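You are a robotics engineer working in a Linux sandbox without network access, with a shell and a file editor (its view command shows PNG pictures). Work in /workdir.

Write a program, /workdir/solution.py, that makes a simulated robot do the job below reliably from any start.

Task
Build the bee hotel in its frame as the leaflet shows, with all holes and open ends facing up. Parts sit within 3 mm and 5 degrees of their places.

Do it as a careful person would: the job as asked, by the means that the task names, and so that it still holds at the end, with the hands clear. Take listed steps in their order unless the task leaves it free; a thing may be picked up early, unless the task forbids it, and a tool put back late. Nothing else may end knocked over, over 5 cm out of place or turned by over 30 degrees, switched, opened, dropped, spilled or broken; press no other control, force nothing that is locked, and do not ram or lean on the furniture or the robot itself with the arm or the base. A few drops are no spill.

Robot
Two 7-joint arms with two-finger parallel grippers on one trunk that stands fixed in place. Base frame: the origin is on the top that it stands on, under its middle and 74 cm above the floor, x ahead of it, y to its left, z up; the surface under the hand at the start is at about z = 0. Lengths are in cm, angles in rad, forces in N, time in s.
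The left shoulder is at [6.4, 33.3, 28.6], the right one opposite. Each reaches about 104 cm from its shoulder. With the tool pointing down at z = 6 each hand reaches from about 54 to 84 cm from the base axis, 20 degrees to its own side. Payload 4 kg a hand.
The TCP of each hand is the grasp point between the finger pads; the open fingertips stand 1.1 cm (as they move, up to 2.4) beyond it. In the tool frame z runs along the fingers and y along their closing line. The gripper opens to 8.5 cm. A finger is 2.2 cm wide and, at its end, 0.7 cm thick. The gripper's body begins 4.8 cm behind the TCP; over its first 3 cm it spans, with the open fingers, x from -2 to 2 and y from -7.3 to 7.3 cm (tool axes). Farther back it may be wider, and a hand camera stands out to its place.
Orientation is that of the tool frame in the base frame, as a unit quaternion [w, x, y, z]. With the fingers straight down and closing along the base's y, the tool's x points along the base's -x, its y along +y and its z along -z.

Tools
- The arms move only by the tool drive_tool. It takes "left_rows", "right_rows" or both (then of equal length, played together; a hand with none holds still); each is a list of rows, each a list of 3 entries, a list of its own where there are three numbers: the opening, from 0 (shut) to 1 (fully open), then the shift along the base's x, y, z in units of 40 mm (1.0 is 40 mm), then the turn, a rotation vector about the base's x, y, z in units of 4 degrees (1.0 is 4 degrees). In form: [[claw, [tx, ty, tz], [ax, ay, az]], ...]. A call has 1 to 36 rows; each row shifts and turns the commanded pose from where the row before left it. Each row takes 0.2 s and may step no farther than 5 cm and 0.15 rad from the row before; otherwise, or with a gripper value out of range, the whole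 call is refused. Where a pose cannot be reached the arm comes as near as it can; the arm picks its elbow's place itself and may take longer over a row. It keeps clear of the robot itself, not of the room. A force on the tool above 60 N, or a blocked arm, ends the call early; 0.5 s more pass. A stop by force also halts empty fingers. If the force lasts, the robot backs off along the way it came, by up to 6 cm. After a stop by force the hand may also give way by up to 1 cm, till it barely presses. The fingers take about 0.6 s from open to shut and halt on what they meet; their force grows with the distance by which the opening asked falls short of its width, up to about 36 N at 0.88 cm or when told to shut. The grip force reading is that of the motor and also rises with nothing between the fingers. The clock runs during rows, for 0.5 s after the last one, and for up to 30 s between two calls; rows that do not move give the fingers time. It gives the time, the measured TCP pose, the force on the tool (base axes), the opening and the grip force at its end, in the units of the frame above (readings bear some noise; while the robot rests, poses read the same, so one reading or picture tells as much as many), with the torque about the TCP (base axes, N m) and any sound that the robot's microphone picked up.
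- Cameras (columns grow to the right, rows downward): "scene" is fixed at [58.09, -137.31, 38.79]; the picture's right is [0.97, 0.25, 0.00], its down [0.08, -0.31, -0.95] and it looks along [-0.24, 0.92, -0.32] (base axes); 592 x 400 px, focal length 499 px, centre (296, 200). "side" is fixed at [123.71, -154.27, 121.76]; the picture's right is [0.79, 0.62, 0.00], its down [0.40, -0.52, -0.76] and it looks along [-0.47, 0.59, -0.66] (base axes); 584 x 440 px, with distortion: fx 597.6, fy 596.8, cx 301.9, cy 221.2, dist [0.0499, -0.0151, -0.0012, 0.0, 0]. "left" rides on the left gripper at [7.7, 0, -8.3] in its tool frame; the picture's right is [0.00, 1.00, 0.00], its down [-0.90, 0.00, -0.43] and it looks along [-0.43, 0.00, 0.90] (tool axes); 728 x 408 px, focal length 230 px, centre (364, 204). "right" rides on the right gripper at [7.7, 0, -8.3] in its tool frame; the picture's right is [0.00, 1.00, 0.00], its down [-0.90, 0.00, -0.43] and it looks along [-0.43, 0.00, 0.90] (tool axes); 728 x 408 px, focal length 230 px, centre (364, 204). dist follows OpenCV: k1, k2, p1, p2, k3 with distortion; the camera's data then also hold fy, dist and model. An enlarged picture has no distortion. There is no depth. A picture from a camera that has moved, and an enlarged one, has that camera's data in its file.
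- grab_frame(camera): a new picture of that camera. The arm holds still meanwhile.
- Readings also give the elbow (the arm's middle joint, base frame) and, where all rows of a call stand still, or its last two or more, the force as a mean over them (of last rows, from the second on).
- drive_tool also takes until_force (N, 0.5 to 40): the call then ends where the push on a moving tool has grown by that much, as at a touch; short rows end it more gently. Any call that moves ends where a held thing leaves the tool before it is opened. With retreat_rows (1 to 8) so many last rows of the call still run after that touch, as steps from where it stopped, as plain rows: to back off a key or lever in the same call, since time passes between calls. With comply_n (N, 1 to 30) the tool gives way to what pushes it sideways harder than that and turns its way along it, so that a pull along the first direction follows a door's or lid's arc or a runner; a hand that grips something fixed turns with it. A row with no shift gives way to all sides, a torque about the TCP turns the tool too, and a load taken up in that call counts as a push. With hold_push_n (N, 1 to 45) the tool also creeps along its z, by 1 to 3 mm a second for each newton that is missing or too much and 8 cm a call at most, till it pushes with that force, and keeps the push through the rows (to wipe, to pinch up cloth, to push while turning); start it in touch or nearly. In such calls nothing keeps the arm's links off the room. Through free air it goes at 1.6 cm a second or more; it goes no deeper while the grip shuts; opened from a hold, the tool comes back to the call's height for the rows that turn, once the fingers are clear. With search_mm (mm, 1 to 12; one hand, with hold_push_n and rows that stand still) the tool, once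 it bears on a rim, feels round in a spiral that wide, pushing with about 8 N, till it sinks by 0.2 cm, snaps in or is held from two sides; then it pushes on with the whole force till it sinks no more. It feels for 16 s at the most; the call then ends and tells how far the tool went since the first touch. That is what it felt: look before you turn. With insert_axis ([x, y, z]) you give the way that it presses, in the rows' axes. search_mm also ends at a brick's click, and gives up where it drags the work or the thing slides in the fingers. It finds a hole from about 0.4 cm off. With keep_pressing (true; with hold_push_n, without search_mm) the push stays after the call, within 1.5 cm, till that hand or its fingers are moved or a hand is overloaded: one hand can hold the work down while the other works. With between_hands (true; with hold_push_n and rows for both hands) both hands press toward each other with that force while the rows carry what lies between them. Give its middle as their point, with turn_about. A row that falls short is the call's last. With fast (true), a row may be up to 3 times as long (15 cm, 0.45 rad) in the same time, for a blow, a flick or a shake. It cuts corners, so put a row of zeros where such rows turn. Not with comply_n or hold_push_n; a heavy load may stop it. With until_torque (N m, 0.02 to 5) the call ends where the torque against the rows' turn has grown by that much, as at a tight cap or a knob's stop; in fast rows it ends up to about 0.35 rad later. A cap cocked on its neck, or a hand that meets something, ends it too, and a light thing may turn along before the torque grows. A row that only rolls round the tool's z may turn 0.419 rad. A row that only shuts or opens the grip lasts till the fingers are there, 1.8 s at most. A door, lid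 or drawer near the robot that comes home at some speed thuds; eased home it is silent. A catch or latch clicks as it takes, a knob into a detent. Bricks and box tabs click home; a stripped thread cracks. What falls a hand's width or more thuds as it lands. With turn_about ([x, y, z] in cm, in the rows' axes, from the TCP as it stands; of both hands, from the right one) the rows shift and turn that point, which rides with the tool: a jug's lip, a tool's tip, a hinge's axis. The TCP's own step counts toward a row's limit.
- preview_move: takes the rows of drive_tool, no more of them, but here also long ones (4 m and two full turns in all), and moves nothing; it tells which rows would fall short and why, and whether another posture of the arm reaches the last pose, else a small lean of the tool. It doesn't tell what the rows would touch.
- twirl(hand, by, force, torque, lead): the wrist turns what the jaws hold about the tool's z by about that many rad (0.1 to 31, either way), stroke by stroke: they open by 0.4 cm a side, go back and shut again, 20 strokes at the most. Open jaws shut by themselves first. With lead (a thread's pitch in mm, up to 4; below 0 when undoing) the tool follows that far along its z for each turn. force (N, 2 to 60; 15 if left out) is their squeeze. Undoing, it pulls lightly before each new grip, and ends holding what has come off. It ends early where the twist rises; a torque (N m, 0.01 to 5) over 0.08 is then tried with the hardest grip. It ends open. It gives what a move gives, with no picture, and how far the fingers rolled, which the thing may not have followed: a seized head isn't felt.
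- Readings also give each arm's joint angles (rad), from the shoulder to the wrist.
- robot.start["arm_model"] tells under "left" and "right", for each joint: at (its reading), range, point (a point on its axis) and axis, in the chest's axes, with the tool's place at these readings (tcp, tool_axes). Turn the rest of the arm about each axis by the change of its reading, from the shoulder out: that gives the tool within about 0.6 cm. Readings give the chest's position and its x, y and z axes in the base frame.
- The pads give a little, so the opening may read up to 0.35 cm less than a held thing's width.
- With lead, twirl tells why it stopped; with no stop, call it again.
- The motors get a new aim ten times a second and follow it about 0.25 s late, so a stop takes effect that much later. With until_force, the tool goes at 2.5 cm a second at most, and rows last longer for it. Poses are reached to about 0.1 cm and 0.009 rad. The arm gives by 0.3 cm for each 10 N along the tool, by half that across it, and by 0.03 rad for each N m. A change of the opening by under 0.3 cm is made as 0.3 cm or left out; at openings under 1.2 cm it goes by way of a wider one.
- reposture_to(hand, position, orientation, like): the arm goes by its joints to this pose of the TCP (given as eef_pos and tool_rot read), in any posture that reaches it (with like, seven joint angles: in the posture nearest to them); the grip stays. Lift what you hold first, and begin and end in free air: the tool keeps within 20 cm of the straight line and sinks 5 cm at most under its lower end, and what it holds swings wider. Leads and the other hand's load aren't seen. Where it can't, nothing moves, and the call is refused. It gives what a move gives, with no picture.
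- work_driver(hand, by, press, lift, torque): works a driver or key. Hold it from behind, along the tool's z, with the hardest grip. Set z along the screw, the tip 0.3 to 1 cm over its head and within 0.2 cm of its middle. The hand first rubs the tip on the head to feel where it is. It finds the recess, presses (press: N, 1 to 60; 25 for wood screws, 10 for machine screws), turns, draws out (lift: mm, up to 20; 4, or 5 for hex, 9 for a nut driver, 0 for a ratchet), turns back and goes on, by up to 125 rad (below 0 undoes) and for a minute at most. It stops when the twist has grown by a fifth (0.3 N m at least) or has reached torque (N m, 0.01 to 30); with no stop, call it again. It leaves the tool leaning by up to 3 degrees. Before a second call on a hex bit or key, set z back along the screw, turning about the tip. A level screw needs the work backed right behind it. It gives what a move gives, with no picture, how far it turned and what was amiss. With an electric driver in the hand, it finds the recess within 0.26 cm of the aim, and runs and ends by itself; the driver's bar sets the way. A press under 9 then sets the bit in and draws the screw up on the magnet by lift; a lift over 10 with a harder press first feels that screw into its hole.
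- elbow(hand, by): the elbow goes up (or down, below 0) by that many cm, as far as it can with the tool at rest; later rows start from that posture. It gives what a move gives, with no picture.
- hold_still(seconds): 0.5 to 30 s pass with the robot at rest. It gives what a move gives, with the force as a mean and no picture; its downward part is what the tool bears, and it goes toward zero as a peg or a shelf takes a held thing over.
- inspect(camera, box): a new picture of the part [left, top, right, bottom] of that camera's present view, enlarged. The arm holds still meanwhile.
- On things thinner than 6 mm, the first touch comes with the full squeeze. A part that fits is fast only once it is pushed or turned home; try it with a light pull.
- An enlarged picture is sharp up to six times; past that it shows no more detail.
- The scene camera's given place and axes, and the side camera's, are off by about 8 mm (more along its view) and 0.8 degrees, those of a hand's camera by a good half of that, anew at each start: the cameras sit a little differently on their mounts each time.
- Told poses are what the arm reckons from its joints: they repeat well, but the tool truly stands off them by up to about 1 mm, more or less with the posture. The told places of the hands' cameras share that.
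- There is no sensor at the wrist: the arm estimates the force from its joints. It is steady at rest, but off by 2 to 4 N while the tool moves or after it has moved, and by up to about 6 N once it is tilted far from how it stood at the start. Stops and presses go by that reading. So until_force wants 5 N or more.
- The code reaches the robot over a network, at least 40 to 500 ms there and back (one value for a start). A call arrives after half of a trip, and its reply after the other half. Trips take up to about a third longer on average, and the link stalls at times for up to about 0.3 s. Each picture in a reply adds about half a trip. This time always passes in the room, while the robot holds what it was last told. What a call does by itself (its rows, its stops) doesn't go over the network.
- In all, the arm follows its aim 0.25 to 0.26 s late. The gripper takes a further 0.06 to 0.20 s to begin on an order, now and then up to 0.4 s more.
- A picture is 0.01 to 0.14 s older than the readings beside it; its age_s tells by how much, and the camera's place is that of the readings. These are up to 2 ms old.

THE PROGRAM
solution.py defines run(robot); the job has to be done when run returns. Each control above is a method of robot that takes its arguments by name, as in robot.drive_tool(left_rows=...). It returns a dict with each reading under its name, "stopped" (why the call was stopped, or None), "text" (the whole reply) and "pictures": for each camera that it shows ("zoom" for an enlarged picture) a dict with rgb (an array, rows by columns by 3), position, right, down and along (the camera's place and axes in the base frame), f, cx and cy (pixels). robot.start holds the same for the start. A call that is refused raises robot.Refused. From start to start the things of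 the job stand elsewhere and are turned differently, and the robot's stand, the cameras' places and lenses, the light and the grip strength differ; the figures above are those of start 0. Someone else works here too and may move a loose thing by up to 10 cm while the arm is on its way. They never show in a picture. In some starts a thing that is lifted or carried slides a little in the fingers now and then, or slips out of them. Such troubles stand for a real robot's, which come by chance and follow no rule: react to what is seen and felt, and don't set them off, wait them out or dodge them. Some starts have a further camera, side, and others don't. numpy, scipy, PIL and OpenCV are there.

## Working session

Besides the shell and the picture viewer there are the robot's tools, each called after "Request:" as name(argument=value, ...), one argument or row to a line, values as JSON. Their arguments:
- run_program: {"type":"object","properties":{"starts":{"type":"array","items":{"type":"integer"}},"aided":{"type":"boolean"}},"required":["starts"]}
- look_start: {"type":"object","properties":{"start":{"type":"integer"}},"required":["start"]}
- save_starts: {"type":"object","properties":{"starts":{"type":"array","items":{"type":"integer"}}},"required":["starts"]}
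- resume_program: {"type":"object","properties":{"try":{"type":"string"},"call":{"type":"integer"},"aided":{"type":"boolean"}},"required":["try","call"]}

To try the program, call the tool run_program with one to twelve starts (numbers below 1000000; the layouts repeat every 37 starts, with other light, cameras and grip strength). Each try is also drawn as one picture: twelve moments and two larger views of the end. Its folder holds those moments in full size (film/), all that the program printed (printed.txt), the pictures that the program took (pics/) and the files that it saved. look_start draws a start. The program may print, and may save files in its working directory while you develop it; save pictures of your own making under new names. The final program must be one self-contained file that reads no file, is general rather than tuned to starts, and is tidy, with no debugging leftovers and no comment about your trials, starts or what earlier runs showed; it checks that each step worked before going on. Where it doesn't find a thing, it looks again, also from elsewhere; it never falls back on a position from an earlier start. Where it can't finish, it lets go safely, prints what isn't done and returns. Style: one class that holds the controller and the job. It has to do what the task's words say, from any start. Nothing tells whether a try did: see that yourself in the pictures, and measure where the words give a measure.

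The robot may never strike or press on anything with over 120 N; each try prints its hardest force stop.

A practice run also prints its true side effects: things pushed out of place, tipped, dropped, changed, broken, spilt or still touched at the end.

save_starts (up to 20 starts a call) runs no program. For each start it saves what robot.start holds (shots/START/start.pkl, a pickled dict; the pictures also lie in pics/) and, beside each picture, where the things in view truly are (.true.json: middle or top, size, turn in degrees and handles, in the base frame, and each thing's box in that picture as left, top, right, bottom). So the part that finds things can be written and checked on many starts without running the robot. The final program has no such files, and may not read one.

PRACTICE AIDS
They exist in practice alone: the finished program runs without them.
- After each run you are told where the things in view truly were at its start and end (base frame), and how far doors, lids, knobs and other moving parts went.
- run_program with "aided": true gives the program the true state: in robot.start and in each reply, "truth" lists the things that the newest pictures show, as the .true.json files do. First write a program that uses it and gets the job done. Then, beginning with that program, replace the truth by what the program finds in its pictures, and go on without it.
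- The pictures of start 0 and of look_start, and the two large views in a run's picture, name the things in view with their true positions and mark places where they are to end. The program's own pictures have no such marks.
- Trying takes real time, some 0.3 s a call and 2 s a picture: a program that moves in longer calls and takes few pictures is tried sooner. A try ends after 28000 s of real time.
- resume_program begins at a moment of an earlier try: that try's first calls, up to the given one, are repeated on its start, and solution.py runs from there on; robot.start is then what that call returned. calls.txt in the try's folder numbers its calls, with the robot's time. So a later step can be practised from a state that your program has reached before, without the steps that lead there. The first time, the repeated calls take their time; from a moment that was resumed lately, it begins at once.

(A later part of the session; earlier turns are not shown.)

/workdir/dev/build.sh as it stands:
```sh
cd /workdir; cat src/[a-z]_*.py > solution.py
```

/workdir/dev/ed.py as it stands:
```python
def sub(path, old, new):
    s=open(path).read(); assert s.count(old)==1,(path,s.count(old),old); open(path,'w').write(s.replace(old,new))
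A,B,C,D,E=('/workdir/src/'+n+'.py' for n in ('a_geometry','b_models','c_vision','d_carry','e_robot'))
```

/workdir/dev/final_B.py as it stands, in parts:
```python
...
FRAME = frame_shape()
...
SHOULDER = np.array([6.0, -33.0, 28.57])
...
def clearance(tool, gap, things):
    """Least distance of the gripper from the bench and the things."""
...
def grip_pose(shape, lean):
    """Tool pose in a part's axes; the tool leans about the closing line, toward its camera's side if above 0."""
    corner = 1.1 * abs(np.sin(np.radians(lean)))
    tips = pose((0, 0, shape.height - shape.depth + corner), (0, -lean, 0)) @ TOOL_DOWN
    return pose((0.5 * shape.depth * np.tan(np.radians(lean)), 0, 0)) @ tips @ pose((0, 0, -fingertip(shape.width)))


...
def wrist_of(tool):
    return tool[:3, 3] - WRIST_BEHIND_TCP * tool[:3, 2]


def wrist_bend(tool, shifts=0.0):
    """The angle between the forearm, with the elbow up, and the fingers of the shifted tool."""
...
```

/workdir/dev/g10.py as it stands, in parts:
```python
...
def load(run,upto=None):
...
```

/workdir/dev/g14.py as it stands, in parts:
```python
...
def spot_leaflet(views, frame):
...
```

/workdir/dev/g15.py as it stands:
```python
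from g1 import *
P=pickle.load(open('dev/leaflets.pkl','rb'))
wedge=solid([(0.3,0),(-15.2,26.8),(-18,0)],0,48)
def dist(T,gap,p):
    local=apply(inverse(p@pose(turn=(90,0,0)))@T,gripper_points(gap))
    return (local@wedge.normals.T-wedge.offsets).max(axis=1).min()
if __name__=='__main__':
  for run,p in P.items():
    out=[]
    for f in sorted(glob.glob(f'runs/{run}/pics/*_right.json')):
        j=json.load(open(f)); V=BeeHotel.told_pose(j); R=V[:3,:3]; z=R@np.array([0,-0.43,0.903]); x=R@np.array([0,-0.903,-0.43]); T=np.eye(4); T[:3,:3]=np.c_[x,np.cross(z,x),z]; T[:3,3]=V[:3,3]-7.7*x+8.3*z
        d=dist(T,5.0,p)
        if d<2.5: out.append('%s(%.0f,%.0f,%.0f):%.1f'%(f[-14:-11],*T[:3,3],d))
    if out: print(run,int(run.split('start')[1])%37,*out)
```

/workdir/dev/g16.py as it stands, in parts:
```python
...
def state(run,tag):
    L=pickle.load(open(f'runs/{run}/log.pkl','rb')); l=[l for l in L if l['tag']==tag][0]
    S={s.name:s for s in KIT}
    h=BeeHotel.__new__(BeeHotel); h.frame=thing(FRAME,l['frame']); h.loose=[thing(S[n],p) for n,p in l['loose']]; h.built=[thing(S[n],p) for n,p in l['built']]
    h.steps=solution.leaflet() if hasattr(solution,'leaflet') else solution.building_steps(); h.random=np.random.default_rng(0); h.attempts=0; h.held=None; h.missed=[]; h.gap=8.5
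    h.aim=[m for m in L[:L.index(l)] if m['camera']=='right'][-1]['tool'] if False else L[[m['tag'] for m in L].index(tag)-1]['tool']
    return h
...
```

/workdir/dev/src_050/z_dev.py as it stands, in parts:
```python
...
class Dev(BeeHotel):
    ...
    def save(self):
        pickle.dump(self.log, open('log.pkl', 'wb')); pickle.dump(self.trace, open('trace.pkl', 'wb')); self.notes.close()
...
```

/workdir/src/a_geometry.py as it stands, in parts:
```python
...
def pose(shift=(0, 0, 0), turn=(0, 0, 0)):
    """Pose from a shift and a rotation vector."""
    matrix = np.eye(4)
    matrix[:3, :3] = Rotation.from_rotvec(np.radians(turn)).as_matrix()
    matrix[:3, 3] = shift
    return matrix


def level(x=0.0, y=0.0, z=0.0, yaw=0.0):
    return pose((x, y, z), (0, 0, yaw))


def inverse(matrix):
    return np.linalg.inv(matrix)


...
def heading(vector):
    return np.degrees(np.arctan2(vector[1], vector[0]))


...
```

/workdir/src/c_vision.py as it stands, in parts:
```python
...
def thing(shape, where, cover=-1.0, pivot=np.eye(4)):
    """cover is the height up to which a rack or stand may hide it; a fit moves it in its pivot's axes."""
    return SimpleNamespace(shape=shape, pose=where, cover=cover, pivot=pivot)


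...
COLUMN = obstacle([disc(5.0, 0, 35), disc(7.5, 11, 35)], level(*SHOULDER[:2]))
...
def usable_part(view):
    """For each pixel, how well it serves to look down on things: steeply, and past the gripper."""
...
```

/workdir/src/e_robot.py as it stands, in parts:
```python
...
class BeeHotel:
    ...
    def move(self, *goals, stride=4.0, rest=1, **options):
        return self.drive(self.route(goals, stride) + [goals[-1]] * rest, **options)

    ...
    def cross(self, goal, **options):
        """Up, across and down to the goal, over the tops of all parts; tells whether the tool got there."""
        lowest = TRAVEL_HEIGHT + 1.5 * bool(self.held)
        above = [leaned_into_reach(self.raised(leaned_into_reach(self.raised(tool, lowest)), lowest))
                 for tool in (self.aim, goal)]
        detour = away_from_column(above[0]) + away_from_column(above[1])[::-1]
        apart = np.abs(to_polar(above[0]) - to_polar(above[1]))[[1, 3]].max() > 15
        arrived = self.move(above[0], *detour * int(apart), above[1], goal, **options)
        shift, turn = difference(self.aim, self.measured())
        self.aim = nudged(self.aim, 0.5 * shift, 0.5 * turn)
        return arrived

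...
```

```bash
cd /workdir; cat > dev/g17.py <<'EOF'
from g16 import *
for run,tags in (('051_start62',['step11']),('036_start193',['step11'])):
    v0,V,frame=load(run,'survey')
    for v in V: v.usable=usable_part(v)
    s,it=spot_leaflet(V[:12],thing(FRAME,frame)); p=it.pose@inverse(LEAN); print(run,p[:3,3].round(2),heading(p[:,0]))
    for tag in tags:
        h=state(run,tag); step=h.steps[len(h.built)]
        for part in [q for q in h.loose if q.shape is step.shape]:
            print(tag,part.pose[:3,3].round(1))
            part.pose=level(*part.pose[:3,3])
            for cam in (1,-1):
              for lean in range(24,64,6):
                row=[]
                for az in range(-120,31,15):
                    grip=level(yaw=az+180*(cam>0))@grip_pose(step.shape,cam*lean); T=part.pose@grip
                    w=wrist_of(T)-SHOULDER
                    row.append('%4.0f/%3.0f/%4.1f/%4.1f'%(np.linalg.norm(w),wrist_bend(T),clearance(T,3.6,[COLUMN]),dist(T,3.6,p)))
                print(cam*lean,round(heading(-T[:,2])),*row,sep='|')
EOF
python dev/g17.py; ls runs | tail -30 | tr '\n' ' '
```

```text
051_start62 [ 13.64 -50.43  -0.  ] -3.298804733761551
step11 [  2.5 -45.1  -0. ]
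24|30|  27/ 41/ 3.3/-3.2|  27/ 41/ 3.8/-4.4|  27/ 41/ 3.3/-4.7|  26/ 40/ 2.9/-3.4|  25/ 38/ 1.7/-3.0|  24/ 36/ 0.7/-2.8|  22/ 33/-0.5/-2.8|  20/ 30/-0.8/-2.1|  18/ 27/-1.4/-1.5|  15/ 24/-1.8/-1.0|  13/ 22/-3.1/-0.1
30|30|  29/ 46/ 3.3/-3.5|  29/ 47/ 3.7/-4.6|  29/ 46/ 3.2/-4.9|  28/ 45/ 3.0/-3.9|  27/ 43/ 2.1/-3.5|  26/ 41/ 0.9/-3.1|  24/ 38/-0.1/-2.9|  21/ 35/-0.8/-2.0|  19/ 31/-1.5/-1.5|  16/ 27/-1.7/-0.7|  13/ 24/-3.1/ 0.1
36|30|  32/ 52/ 3.2/-3.8|  32/ 52/ 3.6/-4.7|  31/ 52/ 3.2/-5.0|  31/ 51/ 2.9/-4.2|  29/ 49/ 2.4/-3.8|  28/ 46/ 1.2/-3.3|  26/ 43/ 0.3/-3.0|  23/ 39/-0.8/-2.1|  20/ 35/-1.4/-1.5|  17/ 30/-1.7/-0.5|  14/ 25/-3.1/ 0.4
42|30|  34/ 57/ 3.1/-4.4|  34/ 58/ 3.5/-4.7|  34/ 57/ 3.1/-5.6|  33/ 56/ 2.8/-4.4|  31/ 54/ 2.4/-4.0|  30/ 51/ 1.4/-3.5|  27/ 47/ 0.4/-3.1|  25/ 43/-0.7/-2.0|  22/ 38/-1.3/-1.2|  18/ 33/-1.4/-0.4|  15/ 27/-3.1/ 0.6
48|30|  36/ 62/ 2.9/-4.8|  36/ 63/ 3.3/-4.9|  36/ 62/ 2.9/-6.3|  35/ 61/ 2.6/-4.6|  33/ 58/ 2.4/-4.3|  31/ 55/ 1.6/-3.6|  29/ 51/ 0.6/-3.2|  26/ 47/-0.5/-2.1|  23/ 42/-1.4/-1.0|  20/ 36/-1.6/-0.3|  17/ 29/-3.1/ 0.8
54|30|  38/ 67/ 2.7/-4.9|  38/ 67/ 3.0/-5.0|  38/ 67/ 2.7/-6.2|  37/ 65/ 2.5/-5.2|  35/ 63/ 2.3/-4.3|  33/ 60/ 1.7/-3.6|  31/ 56/ 0.7/-3.2|  28/ 51/-0.4/-2.2|  25/ 46/-1.3/-1.0|  22/ 39/-1.4/-0.2|  18/ 32/-3.1/ 0.8
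60|30|  39/ 71/ 2.5/-4.8|  40/ 72/ 2.7/-5.2|  39/ 71/ 2.5/-6.2|  38/ 69/ 2.4/-5.3|  37/ 67/ 2.1/-4.2|  35/ 64/ 1.6/-3.5|  32/ 59/ 0.7/-3.1|  30/ 55/-0.4/-2.4|  27/ 49/-1.3/-1.1|  23/ 42/-1.4/-0.2|  20/ 34/-3.0/ 0.8
-24|30|  27/ 41/-0.1/-3.2|  27/ 41/ 0.1/-3.1|  27/ 41/-0.1/-3.0|  26/ 40/ 0.1/-3.4|  25/ 38/ 1.2/-3.0|  24/ 36/ 0.7/-2.8|  22/ 33/-0.5/-2.8|  20/ 30/-0.8/-2.1|  18/ 27/-1.4/-1.5|  15/ 24/-1.8/-1.0|  13/ 22/-3.1/-0.1
-30|30|  29/ 46/ 1.1/-3.5|  29/ 47/ 1.3/-3.3|  29/ 46/ 1.1/-3.4|  28/ 45/ 1.2/-3.9|  27/ 43/ 1.6/-3.5|  26/ 41/ 0.9/-3.1|  24/ 38/-0.1/-2.9|  21/ 35/-0.8/-2.0|  19/ 31/-1.5/-1.5|  16/ 27/-1.7/-0.7|  13/ 24/-3.1/ 0.1
-36|30|  32/ 52/ 2.2/-3.8|  32/ 52/ 2.5/-3.7|  31/ 52/ 2.2/-3.8|  31/ 51/ 2.2/-4.2|  29/ 49/ 2.4/-3.8|  28/ 46/ 1.2/-3.3|  26/ 43/ 0.3/-3.0|  23/ 39/-0.8/-2.1|  20/ 35/-1.4/-1.5|  17/ 30/-1.7/-0.5|  14/ 25/-3.1/ 0.4
-42|30|  34/ 57/ 3.1/-4.4|  34/ 58/ 3.5/-4.2|  34/ 57/ 3.1/-4.3|  33/ 56/ 2.8/-4.4|  31/ 54/ 2.4/-4.0|  30/ 51/ 1.4/-3.5|  27/ 47/ 0.4/-3.1|  25/ 43/-0.7/-2.0|  22/ 38/-1.3/-1.2|  18/ 33/-1.4/-0.4|  15/ 27/-3.1/ 0.6
-48|30|  36/ 62/ 2.9/-4.8|  36/ 63/ 3.3/-4.6|  36/ 62/ 2.9/-4.6|  35/ 61/ 2.6/-4.6|  33/ 58/ 2.4/-4.3|  31/ 55/ 1.6/-3.6|  29/ 51/ 0.6/-3.2|  26/ 47/-0.5/-2.1|  23/ 42/-1.4/-1.0|  20/ 36/-1.6/-0.3|  17/ 29/-3.1/ 0.8
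-54|30|  38/ 67/ 2.7/-4.9|  38/ 67/ 3.0/-4.7|  38/ 67/ 2.7/-4.7|  37/ 65/ 2.5/-4.8|  35/ 63/ 2.3/-4.3|  33/ 60/ 1.7/-3.6|  31/ 56/ 0.7/-3.2|  28/ 51/-0.4/-2.2|  25/ 46/-1.3/-1.0|  22/ 39/-1.4/-0.2|  18/ 32/-3.1/ 0.8
-60|30|  39/ 71/ 2.5/-4.8|  40/ 72/ 2.7/-5.1|  39/ 71/ 2.5/-5.1|  38/ 69/ 2.4/-5.0|  37/ 67/ 2.1/-4.2|  35/ 64/ 1.6/-3.5|  32/ 59/ 0.7/-3.1|  30/ 55/-0.4/-2.4|  27/ 49/-1.3/-1.1|  23/ 42/-1.4/-0.2|  20/ 34/-3.0/ 0.8
036_start193 [ 19.29 -43.32  -0.  ] 1.5495077257705452
step11 [ 10.2 -39.9  -0. ]
24|30|  20/ 32/-2.8/-4.0|  21/ 33/-1.5/-4.4|  22/ 35/-0.7/-3.6|  23/ 35/-0.1/-3.4|  23/ 36/ 0.2/-3.4|  23/ 36/-0.1/-3.3|  22/ 35/-0.7/-2.6|  21/ 34/-1.5/-2.2|  20/ 32/-2.6/-1.8|  19/ 30/-3.8/-1.4|  18/ 28/-4.3/-0.6
30|30|  22/ 37/-2.2/-3.8|  23/ 38/-1.4/-4.8|  24/ 40/-0.7/-4.2|  25/ 41/-0.0/-3.9|  25/ 41/ 0.5/-3.5|  25/ 41/ 0.1/-3.3|  24/ 40/-0.6/-2.7|  24/ 39/-1.2/-2.1|  22/ 37/-2.2/-1.8|  21/ 35/-3.2/-1.3|  19/ 32/-4.2/-0.3
36|30|  24/ 41/-2.1/-4.1|  26/ 43/-1.0/-5.4|  26/ 45/-0.4/-4.9|  27/ 46/ 0.3/-4.2|  27/ 46/ 0.7/-3.7|  27/ 46/ 0.3/-3.5|  27/ 45/-0.3/-2.7|  26/ 44/-0.8/-2.0|  24/ 42/-1.9/-1.4|  23/ 39/-2.9/-1.1|  21/ 36/-4.0/-0.1
42|30|  26/ 46/-1.7/-4.2|  28/ 48/-0.7/-5.8|  29/ 50/-0.3/-5.5|  29/ 51/ 0.5/-4.5|  29/ 51/ 0.7/-3.9|  29/ 51/ 0.6/-3.6|  29/ 50/-0.2/-2.8|  28/ 48/-0.7/-2.0|  26/ 46/-1.5/-1.4|  25/ 43/-2.6/-0.9|  23/ 40/-3.6/ 0.1
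48|30|  28/ 50/-1.3/-4.6|  30/ 52/-0.6/-6.1|  31/ 54/-0.2/-6.2|  31/ 55/ 0.6/-4.8|  31/ 56/ 0.8/-4.2|  31/ 55/ 0.7/-3.7|  31/ 54/-0.1/-3.0|  30/ 53/-0.6/-2.1|  28/ 50/-1.2/-1.4|  27/ 48/-2.3/-0.8|  25/ 44/-3.2/ 0.1
54|30|  30/ 54/-1.1/-5.1|  31/ 57/-0.4/-6.3|  32/ 58/-0.1/-6.2|  33/ 60/ 0.6/-4.8|  33/ 60/ 0.8/-4.5|  33/ 60/ 0.7/-4.0|  33/ 59/-0.0/-2.9|  32/ 57/-0.4/-2.1|  30/ 55/-1.0/-1.4|  29/ 52/-2.0/-0.8|  27/ 48/-2.9/-0.0
60|30|  32/ 58/-1.1/-5.1|  33/ 61/-0.6/-6.2|  34/ 62/-0.3/-6.2|  35/ 64/ 0.2/-4.9|  35/ 64/ 0.8/-4.3|  35/ 64/ 0.3/-4.2|  34/ 63/-0.2/-3.3|  33/ 61/-0.5/-2.5|  32/ 58/-0.8/-1.4|  30/ 55/-1.5/-0.9|  28/ 52/-2.6/-0.2
-24|30|  20/ 32/-2.8/-3.0|  21/ 33/-2.7/-3.2|  22/ 35/-4.0/-3.4|  23/ 35/-4.6/-3.4|  23/ 36/-4.5/-3.4|  23/ 36/-4.7/-3.3|  22/ 35/-4.1/-2.6|  21/ 34/-2.9/-2.2|  20/ 32/-2.6/-1.8|  19/ 30/-3.8/-1.4|  18/ 28/-4.3/-0.6
-30|30|  22/ 37/-2.2/-3.6|  23/ 38/-2.6/-3.7|  24/ 40/-3.2/-3.5|  25/ 41/-3.6/-3.9|  25/ 41/-3.4/-3.5|  25/ 41/-3.5/-3.3|  24/ 40/-3.3/-2.7|  24/ 39/-2.7/-2.1|  22/ 37/-2.2/-1.8|  21/ 35/-3.2/-1.3|  19/ 32/-4.2/-0.3
-36|30|  24/ 41/-2.1/-4.1|  26/ 43/-2.0/-3.9|  26/ 45/-2.4/-3.9|  27/ 46/-2.4/-4.2|  27/ 46/-2.2/-3.7|  27/ 46/-2.3/-3.5|  27/ 45/-2.5/-2.7|  26/ 44/-2.1/-2.0|  24/ 42/-1.9/-1.4|  23/ 39/-2.9/-1.1|  21/ 36/-4.0/-0.1
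-42|30|  26/ 46/-1.7/-4.2|  28/ 48/-1.4/-4.1|  29/ 50/-1.5/-4.3|  29/ 51/-1.2/-4.5|  29/ 51/-1.1/-3.9|  29/ 51/-1.1/-3.6|  29/ 50/-1.4/-2.8|  28/ 48/-1.5/-2.0|  26/ 46/-1.5/-1.4|  25/ 43/-2.6/-0.9|  23/ 40/-3.6/ 0.1
-48|30|  28/ 50/-1.3/-4.6|  30/ 52/-0.6/-4.6|  31/ 54/-0.4/-4.8|  31/ 55/-0.1/-4.8|  31/ 56/ 0.0/-4.2|  31/ 55/ 0.0/-3.7|  31/ 54/-0.3/-3.0|  30/ 53/-0.6/-2.1|  28/ 50/-1.2/-1.4|  27/ 48/-2.3/-0.8|  25/ 44/-3.2/ 0.1
-54|30|  30/ 54/-1.1/-5.1|  31/ 57/-0.4/-5.0|  32/ 58/-0.1/-5.1|  33/ 60/ 0.6/-4.8|  33/ 60/ 0.8/-4.5|  33/ 60/ 0.7/-4.0|  33/ 59/-0.0/-2.9|  32/ 57/-0.4/-2.1|  30/ 55/-1.0/-1.4|  29/ 52/-2.0/-0.8|  27/ 48/-2.9/-0.0
-60|30|  32/ 58/-1.1/-5.1|  33/ 61/-0.6/-5.2|  34/ 62/-0.3/-5.1|  35/ 64/ 0.2/-4.9|  35/ 64/ 0.8/-4.3|  35/ 64/ 0.3/-4.2|  34/ 63/-0.2/-3.3|  33/ 61/-0.5/-2.5|  32/ 58/-0.8/-1.4|  30/ 55/-1.5/-0.9|  28/ 52/-2.6/-0.2
046_start21 046_start22 046_start23 046_start24 046_start25 046_start26 046_start27 046_start28 046_start29 046_start30 046_start31 047_start25 048_start25 049_start25 050_start32 050_start33 050_start34 050_start35 050_start36 050_start57 050_start58 050_start59 050_start60 050_start61 050_start62 050_start63 051_start57 051_start62 052_start62 053_start62 
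```

```bash
cd /workdir; grep -n -A22 "== step 11" runs/051_start62/notes.txt | cut -c1-170; grep -n -A6 "== step 11" runs/036_start193/notes.txt | cut -c1-170; ls runs/050_start62 runs/052_start62 runs/053_start62; cat runs/050_start62/printed.txt; grep -n -i "stop\|force" runs/050_start62/calls.txt | grep -v until_force | head; head -5 runs/050_start62/calls.txt | cut -c1-250; cat runs/052_start62/printed.txt runs/053_start62/printed.txt | cut -c1-400 | head -30
```

```text
278:== step 11 t 659.90 #153
279-pick thick cane 13.73 [  2.5  -45.14  -0.  ] [  12.86 -104.32    8.96  239.32  -25.8    15.31] #153
280-  seen thick cane [ 0.13  0.06 -0.  ] (0.79,95) #154
281-  seen thick cane [-0.07  0.08  0.  ] (0.84,95) #155
282-    gap 2.39 #155
283-  way [(1, 9.3), (49, 8.5), (6, 8.5)] #155
284-    across (0.93,554) #157
285-    in hand [-0.01 -0.05  0.   -0.08 -0.49  0.06] (0.94,85) (0.85,26)  #157
286-    across (0.93,554) #159
287-    in hand [ 0.24  0.   -0.19 -0.11  0.6   0.07] (0.88,80) (0.84,67)  #159
288-    frame [ 43.01 -48.95   0.02] -0.01 (0.94,403) #160
289-    across (0.93,542) #161
290-    in hand [ 0.05 -0.04 -0.07 -0.03 -0.34  0.02] (0.93,87) (0.90,68)  #161
291-    frame [ 43.   -48.95   0.  ] 0.05 (0.94,346) #162
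292-    across (0.95,536) #163
293-    in hand [ 0.04 -0.04 -0.03 -0.06 -0.18  0.04] (0.93,87) (0.93,60)  #163
294-    aligned 1 [-0.01 -0.03  0.04  0.08  0.03  0.02] #163
295-  entry 0.00 [-0.02 -0.07 -1.01 -0.03 -0.01  0.38] #163
296-    frame [ 43.01 -48.96   0.03] 0.01 (0.96,300) #164
297-    across (0.93,537) #165
298-    in hand [ 0.08 -0.04 -0.05 -0.06  0.05  0.04] (0.95,73) (0.94,52)  #165
299-  entered [-0.01  0.02 -1.03 -0.23 -0.1   0.06] #165
300-  seated 0.00 [-0.03  0.25 -0.1  -0.23 -0.1   0.06] #165
309:== step 11 t 792.90 #181
310-pick thick cane 12.09 [ 10.17 -39.93  -0.03] [  8.56 -59.02   8.91 179.02   0.57  33.  ] #181
311-  seen thick cane [-0.02  0.01  0.  ] (0.77,95) #182
312-  seen thick cane [-0.09  0.16 -0.  ] (0.85,95) #183
313-    gap 2.39 #183
314-  way [(13, 3.3), (48, 8.5), (6, 8.5)] #183
315-    across (0.95,682) #185
runs/050_start62:
calls.txt
film
film.png
pics
printed.txt
solution.py

runs/052_start62:
calls.txt
film
film.png
printed.txt
solution.py

runs/053_start62:
calls.txt
film
film.png
printed.txt
solution.py
The bee hotel is built.
1 2.0 s drive_tool
2 5.6 s drive_tool
3 7.2 s drive_tool
4 8.0 s drive_tool
5 10.2 s drive_tool
t: 1177.5
left_eef_pos: [42.13, 33.06, 40.01]
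left_tool_rot: [0.001, 0.0, 1.0, 0.0]
left_force: [1.5, -2.2, -1.2]
left_mean force: [1.59, -2.22, -1.41]
left_ft_torque: [0.17, 0.18, 0.06]
left_finger_gap: 8.51
left_grip_force: 0.1
left_joint angles: [-0.503, 0.147, -0.593, 1.428, 0.082, 1.59, 3.06]
left_elbow: [10.8, 36.4, 70.29]
right_eef_pos: [16.41, -79.47, 13.88]
right_tool_rot: [-0.129, 0.696, -0.694, -0.129]
right_force: [-2.9, 0.9, -2.2]
right_mean force: [-2.61, 0.37, -1.47]
right_ft_torque: [-0.2, -0.37, -0.17]
right_finger_gap: 5.0
right_grip_force: 0.2
right_joint angles: [-0.923, 0.998, 1.04, 1.264, -0.714, 1.669, 0.356]
right_elbow: [26.81, -62.0, 50.91]
right joints allow a turn about the tool's z of: [3.665, -4.014]
chest position: [0.0, -0.02, 28.56]
chest axes: [[1.0, -0.0001, 0.0], [0.0001, 1.0, 0.0], [0.0, 0.0, 1.0]]
stops so far: 1, the hardest at 60 N
t: 739.4
right_eef_pos: [6.15, -45.82, 13.64]
right_tool_rot: [-0.066, 0.933, -0.252, -0.249]
right_force: [-1.7, 0.2, -3.7]
right_ft_torque: [0.03, -0.04, -0.03]
right_finger_gap: 6.44
right_grip_force: 0.0
```

```bash
cd /workdir; tail -12 runs/053_start62/printed.txt | cut -c1-400; python - <<'EOF'
import pickle,numpy as np
np.set_printoptions(precision=1,suppress=True,linewidth=200)
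for run in ('051_start62','036_start193'):
    T=pickle.load(open(f'runs/{run}/trace.pkl','rb'))
    for t in [t for t in T if t[0]=='step11'][:9]: print(t[1],t[2],t[3],t[4],t[5],t[7],t[10])
    print()
EOF
python - <<'EOF'
import pickle,numpy as np,cv2
from PIL import Image
ims=[]
for run,ks in (('051_start62',(0,154,155)),('036_start193',(0,182,183))):
    L=pickle.load(open(f'/workdir/runs/{run}/log.pkl','rb'))
    ims.append(np.hstack([cv2.resize(cv2.imdecode(L[k]['png'],1),(600,336)) for k in ks]))
Image.fromarray(np.vstack(ims)).save('/workdir/dev/m2.png')
EOF
```

```text
t: 739.4
right_eef_pos: [6.15, -45.82, 13.64]
right_tool_rot: [-0.066, 0.933, -0.252, -0.249]
right_force: [-1.7, 0.2, -3.7]
right_ft_torque: [0.03, -0.04, -0.03]
right_finger_gap: 6.44
right_grip_force: 0.0
right_joint angles: [-0.41, 0.319, 0.728, 2.454, 0.115, 0.876, 0.539]
right_elbow: [18.2, -39.09, 68.4]
right joints allow a turn about the tool's z of: [3.491, -2.793]
stops so far: 1, the hardest at 60 N
stopped in row 20 (right hand): the force on the tool passed its limit at 60 N (the readings are from after the stop); the commanded pose is now the measured one
22 {} 666.3 [2.75, -45.44, 13.67] [-0.1  0.   0.1] [-3.1, 1.1, -2.3] None
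2 {'until_force': 15} 667.9 [2.88, -45.44, 12.19] [-0.1 -0.  -0.1] [-1.3, 0.0, -1.7] None
7 {'until_force': 12} 670.0 [2.9, -45.37, 8.96] [-0.  0.  0.] [-1.5, 2.1, -1.3] None
2 {} 671.5 [2.91, -45.37, 8.96] [-0.  0.  0.] [-2.0, 1.7, -1.5] None
7 {'until_force': 15} 675.9 [2.9, -45.45, 18.22] [-0.  -0.  -0.1] [-4.4, 1.3, -2.7] None
57 {'until_force': 15} 702.9 [34.4, -60.75, 17.52] [-0.  -0.   0.1] [-1.5, 2.3, -0.1] None
6 {'until_force': 15} 706.4 [34.26, -55.11, 17.46] [-0.1  0.  -0. ] [-1.5, 1.5, 0.9] None
5 {'until_force': 10} 709.0 [34.21, -55.11, 15.88] [-0.1  0.  -0. ] [-3.6, 2.4, 0.0] None
2 {'until_force': 20} 710.8 [34.36, -55.13, 15.98] [-0. -0. -0.] [-4.7, 1.8, -0.8] None

16 {} 797.7 [10.33, -40.3, 13.62] [-0.1  0.   0. ] [1.6, 0.1, -0.1] None
2 {'until_force': 15} 799.4 [10.41, -40.33, 12.19] [ 0. -0. -0.] [1.1, -2.0, 0.4] None
7 {'until_force': 12} 801.6 [10.43, -40.36, 8.97] [ 0.  -0.   0.1] [1.0, -2.0, 0.8] None
2 {} 803.2 [10.42, -40.35, 8.98] [ 0.  -0.   0.1] [-0.4, -1.8, -0.5] None
15 {'until_force': 15} 810.2 [20.4, -43.55, 12.34] [0.1 0.1 0. ] [0.7, -0.2, -1.2] None
52 {'until_force': 15} 834.0 [44.64, -60.64, 17.53] [0. 0. 0.] [-0.4, -2.0, -0.9] None
6 {'until_force': 15} 837.9 [44.62, -54.91, 17.54] [-0.  0.  0.] [-1.1, -1.6, 0.3] None
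5 {'until_force': 10} 840.8 [44.32, -55.11, 15.9] [ 0. -0.  0.] [-1.3, -0.5, 0.3] None
2 {'until_force': 20} 842.8 [44.32, -55.11, 15.9] [ 0.  -0.1  0. ] [-1.4, -0.8, 0.4] None
```

View /workdir/dev/m2.png

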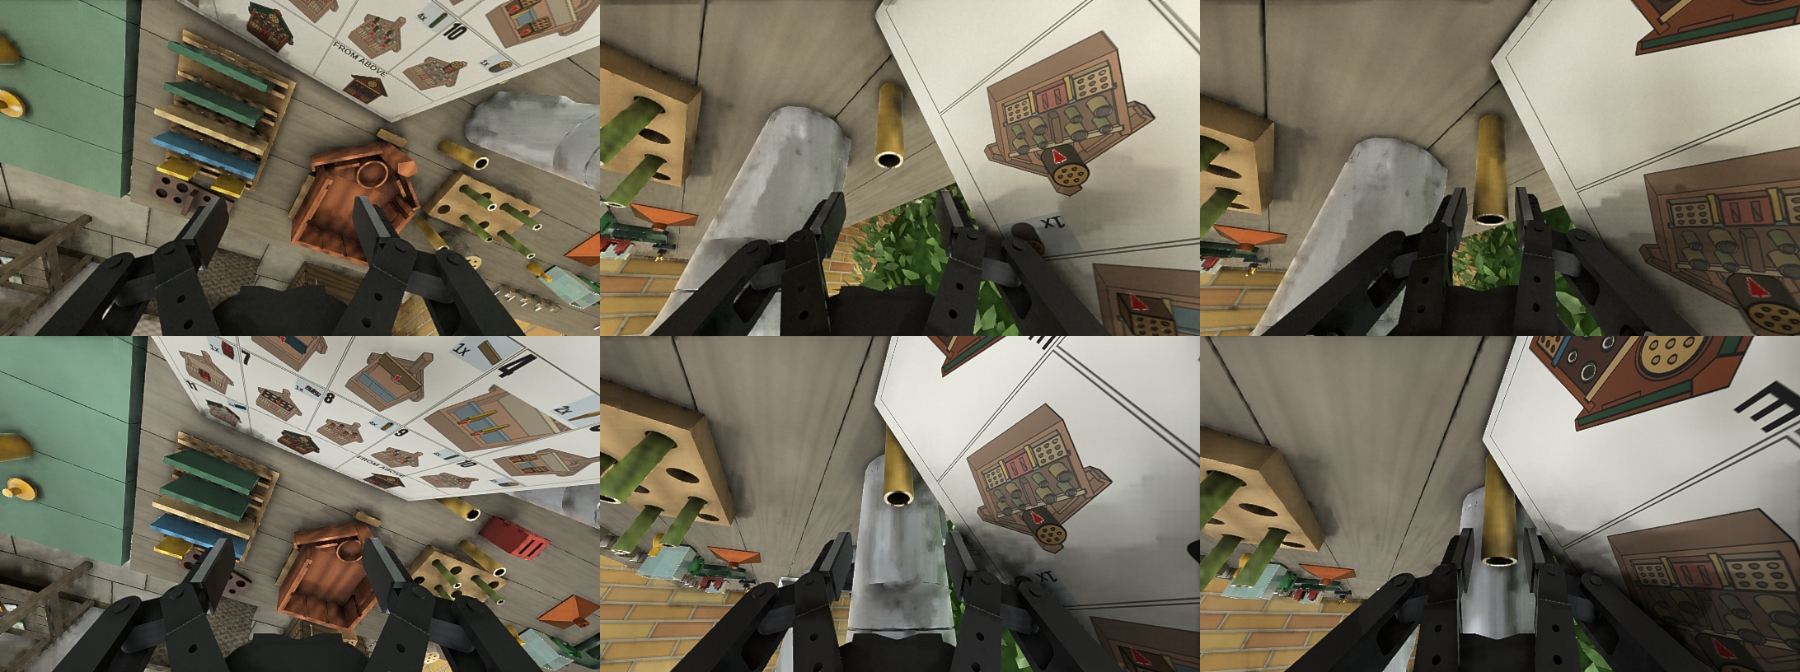

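Request:
look_start(
  start=8,
)

```text
t: 0.0
left_eef_pos: [36.9, -7.39, 34.47]
left_tool_rot: [0.0, -0.001, 1.0, 0.0]
left_force: [0.0, 0.0, 0.0]
left_ft_torque: [0.0, 0.0, 0.0]
left_finger_gap: 8.51
left_grip_force: 0.1
left_joint angles: [0.915, 0.48, -0.002, 1.107, 0.0, 1.555, 2.225]
left_elbow: [18.27, 17.99, 65.9]
right_eef_pos: [17.23, -66.16, 35.29]
right_tool_rot: [0.001, -0.001, 1.0, -0.001]
right_force: [0.0, 0.0, 0.0]
right_ft_torque: [0.0, 0.0, 0.0]
right_finger_gap: 8.51
right_grip_force: 0.1
right_joint angles: [-0.969, 0.086, 0.312, 1.623, -0.028, 1.435, -1.857]
right_elbow: [7.69, -36.5, 70.48]
chest position: [-0.01, -0.01, 28.58]
chest axes: [[1.0, 0.0004, 0.0], [-0.0004, 1.0, 0.0], [0.0, 0.0, 1.0]]
pictures: runs/054_start8/pics/000_scene.png, runs/054_start8/pics/000_right.png, runs/054_start8/pics/000_left.png, runs/054_start8/pics/000_side.png
```

```bash
cd /workdir; python - <<'EOF'
from PIL import Image
a=Image.open('runs/054_start8/pics/000_side.png'); b=Image.open('runs/054_start8/pics/000_scene.png')
print(a.size,b.size)
import glob
c=Image.open('shots/8/pics/000_left.png') if glob.glob('shots/8/pics/000_left.png') else Image.open('runs/054_start8/pics/000_left.png')
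W=Image.new('RGB',(1900,1300)); W.paste(a.resize((950,int(950*a.size[1]/a.size[0]))),(0,0)); W.paste(b.resize((950,int(950*b.size[1]/b.size[0]))),(950,0)); W.paste(c.resize((1020,int(1020*c.size[1]/c.size[0]))),(0,720)); W.save('dev/m2.png')
EOF
ls shots/8 shots/8/pics; python -c "
import json;d=json.load(open('/workdir/shots/8/pics/000_scene.true.json'));
print(type(d));
for t in (d if isinstance(d,list) else d.get('things',d)): print(t)" | cut -c1-220 | head -40
```

```text
(584, 440) (592, 400)
shots/8:
pics
start.pkl

shots/8/pics:
000_left.json
000_left.png
000_left.true.json
000_right.json
000_right.png
000_right.true.json
000_scene.json
000_scene.png
000_scene.true.json
000_side.json
000_side.png
000_side.true.json
<class 'dict'>
{'name': 'grooved shelf board', 'centre': [41.5, -79.0, 3.6], 'size': [17.4, 1.0, 6.0], 'yaw': 90.0, 'tilt': 0, 'foot_top_z': [0.6, 6.6], 'box': [176, 180, 217, 215]}
{'name': 'plain shelf board', 'centre': [36.5, -79.0, 3.6], 'size': [17.4, 1.0, 6.0], 'yaw': 90.0, 'tilt': 0, 'foot_top_z': [0.6, 6.6], 'box': [195, 176, 237, 211]}
{'name': 'divider board', 'centre': [46.5, -83.7, 3.6], 'size': [5.4, 0.8, 6.0], 'yaw': 90.0, 'tilt': 0, 'foot_top_z': [0.6, 6.6], 'box': [159, 185, 174, 211]}
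{'name': 'drilled block', 'centre': [57.6, -37.9, 3.7], 'size': [4.9, 4.8, 7.4], 'yaw': -77.0, 'tilt': 0, 'foot_top_z': [0.0, 7.4], 'box': [206, 252, 253, 315]}
{'name': 'roof board', 'centre': [31.5, -79.0, 5.0], 'size': [12.5, 1.0, 8.8], 'yaw': 90.0, 'tilt': 0, 'foot_top_z': [0.6, 9.4], 'box': [218, 164, 250, 206]}
{'name': 'divider board', 'centre': [46.5, -74.3, 3.6], 'size': [5.4, 0.8, 6.0], 'yaw': 90.0, 'tilt': 0, 'foot_top_z': [0.6, 6.6], 'box': [177, 194, 193, 221]}
{'name': 'drilled block', 'centre': [42.7, -2.7, 3.7], 'size': [4.9, 4.8, 7.4], 'yaw': 152.0, 'tilt': 0, 'foot_top_z': [0.0, 7.4], 'box': [462, 311, 526, 390]}
{'name': 'roof board', 'centre': [26.5, -79.0, 5.0], 'size': [12.5, 1.0, 8.8], 'yaw': 90.0, 'tilt': 0, 'foot_top_z': [0.6, 9.4], 'box': [235, 161, 268, 202]}
{'name': 'lacewing block', 'centre': [16.9, -21.7, 3.7], 'size': [4.9, 4.8, 7.4], 'yaw': 96.0, 'tilt': 0, 'foot_top_z': [0.0, 7.4], 'box': [463, 223, 504, 277]}
{'name': 'cane plate', 'centre': [54.9, -74.7, 1.7], 'size': [16.6, 7.4, 3.4], 'yaw': -109.0, 'tilt': 0, 'foot_top_z': [0.0, 3.4], 'box': [129, 216, 172, 251]}
{'name': 'thick bamboo cane', 'centre': [38.9, -26.5, 4.5], 'size': [2.4, 2.4, 8.9], 'yaw': 177.0, 'tilt': 0, 'foot_top_z': [0.0, 8.9], 'box': [363, 241, 380, 299]}
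{'name': 'thin bamboo cane', 'centre': [29.0, -29.5, 4.5], 'size': [1.7, 1.7, 8.9], 'yaw': 90.0, 'tilt': 0, 'foot_top_z': [0.0, 8.9], 'box': [395, 223, 407, 261]}
{'name': 'thin bamboo cane', 'centre': [35.0, -23.7, 4.5], 'size': [1.7, 1.7, 8.9], 'yaw': 90.0, 'tilt': 0, 'foot_top_z': [0.0, 8.9], 'box': [397, 241, 409, 284]}
{'name': 'thick bamboo cane', 'centre': [10.2, -39.9, 4.5], 'size': [2.4, 2.4, 8.9], 'yaw': 9.0, 'tilt': 0, 'foot_top_z': [0.0, 8.9], 'box': [417, 189, 432, 234]}
{'name': 'thick bamboo cane', 'centre': [23.1, -24.7, 4.5], 'size': [2.4, 2.4, 8.9], 'yaw': 119.0, 'tilt': 0, 'foot_top_z': [0.0, 8.9], 'box': [437, 222, 455, 272]}
{'name': 'thin bamboo cane', 'centre': [29.0, -17.9, 4.5], 'size': [1.7, 1.7, 8.9], 'yaw': 90.0, 'tilt': 0, 'foot_top_z': [0.0, 8.9], 'box': [451, 243, 465, 286]}
```

View /workdir/dev/m2.png

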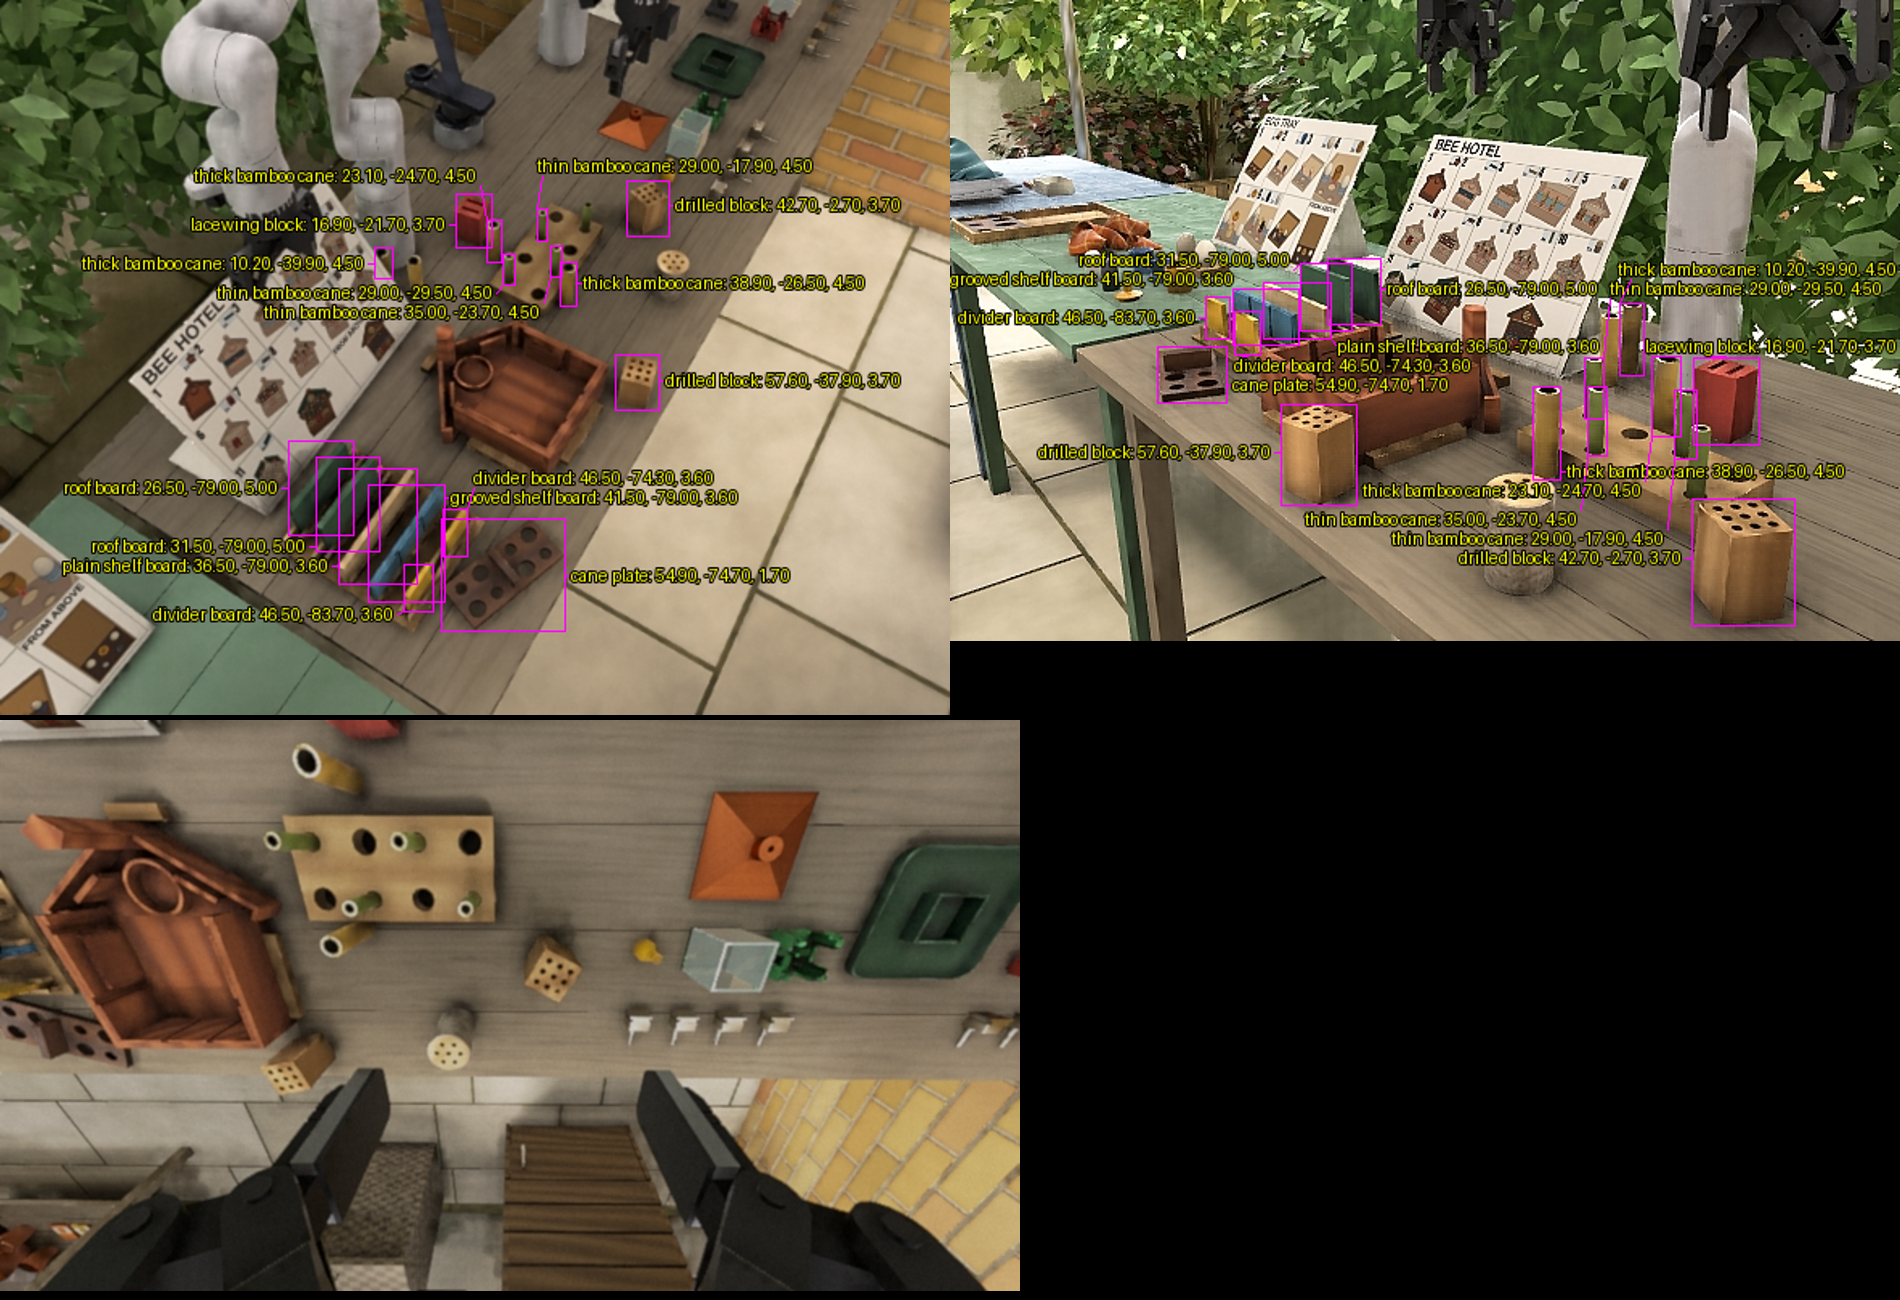

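```bash
cd /workdir/dev; python - <<'EOF'
from ed import *
sub(E,'''        """Up, across and down to the goal, over the tops of all parts; tells whether the tool got there."""
''','''        """Up, across and down to the goal, over the tops of all parts; tells whether the tool got there.
        Near the arm's column, where the leaflet may leave little room, it goes slowly and by feel."""
''')
sub(E,'''        arrived = self.move(above[0], *detour * int(apart), above[1], goal, **options)
''','''        if detour:
            options["until_force"] = 20
        arrived = self.move(above[0], *detour * int(apart), above[1], goal, **options)
''')
EOF
cd ..; sh dev/build.sh; python -c "import solution"
```

```text
(no output)
```

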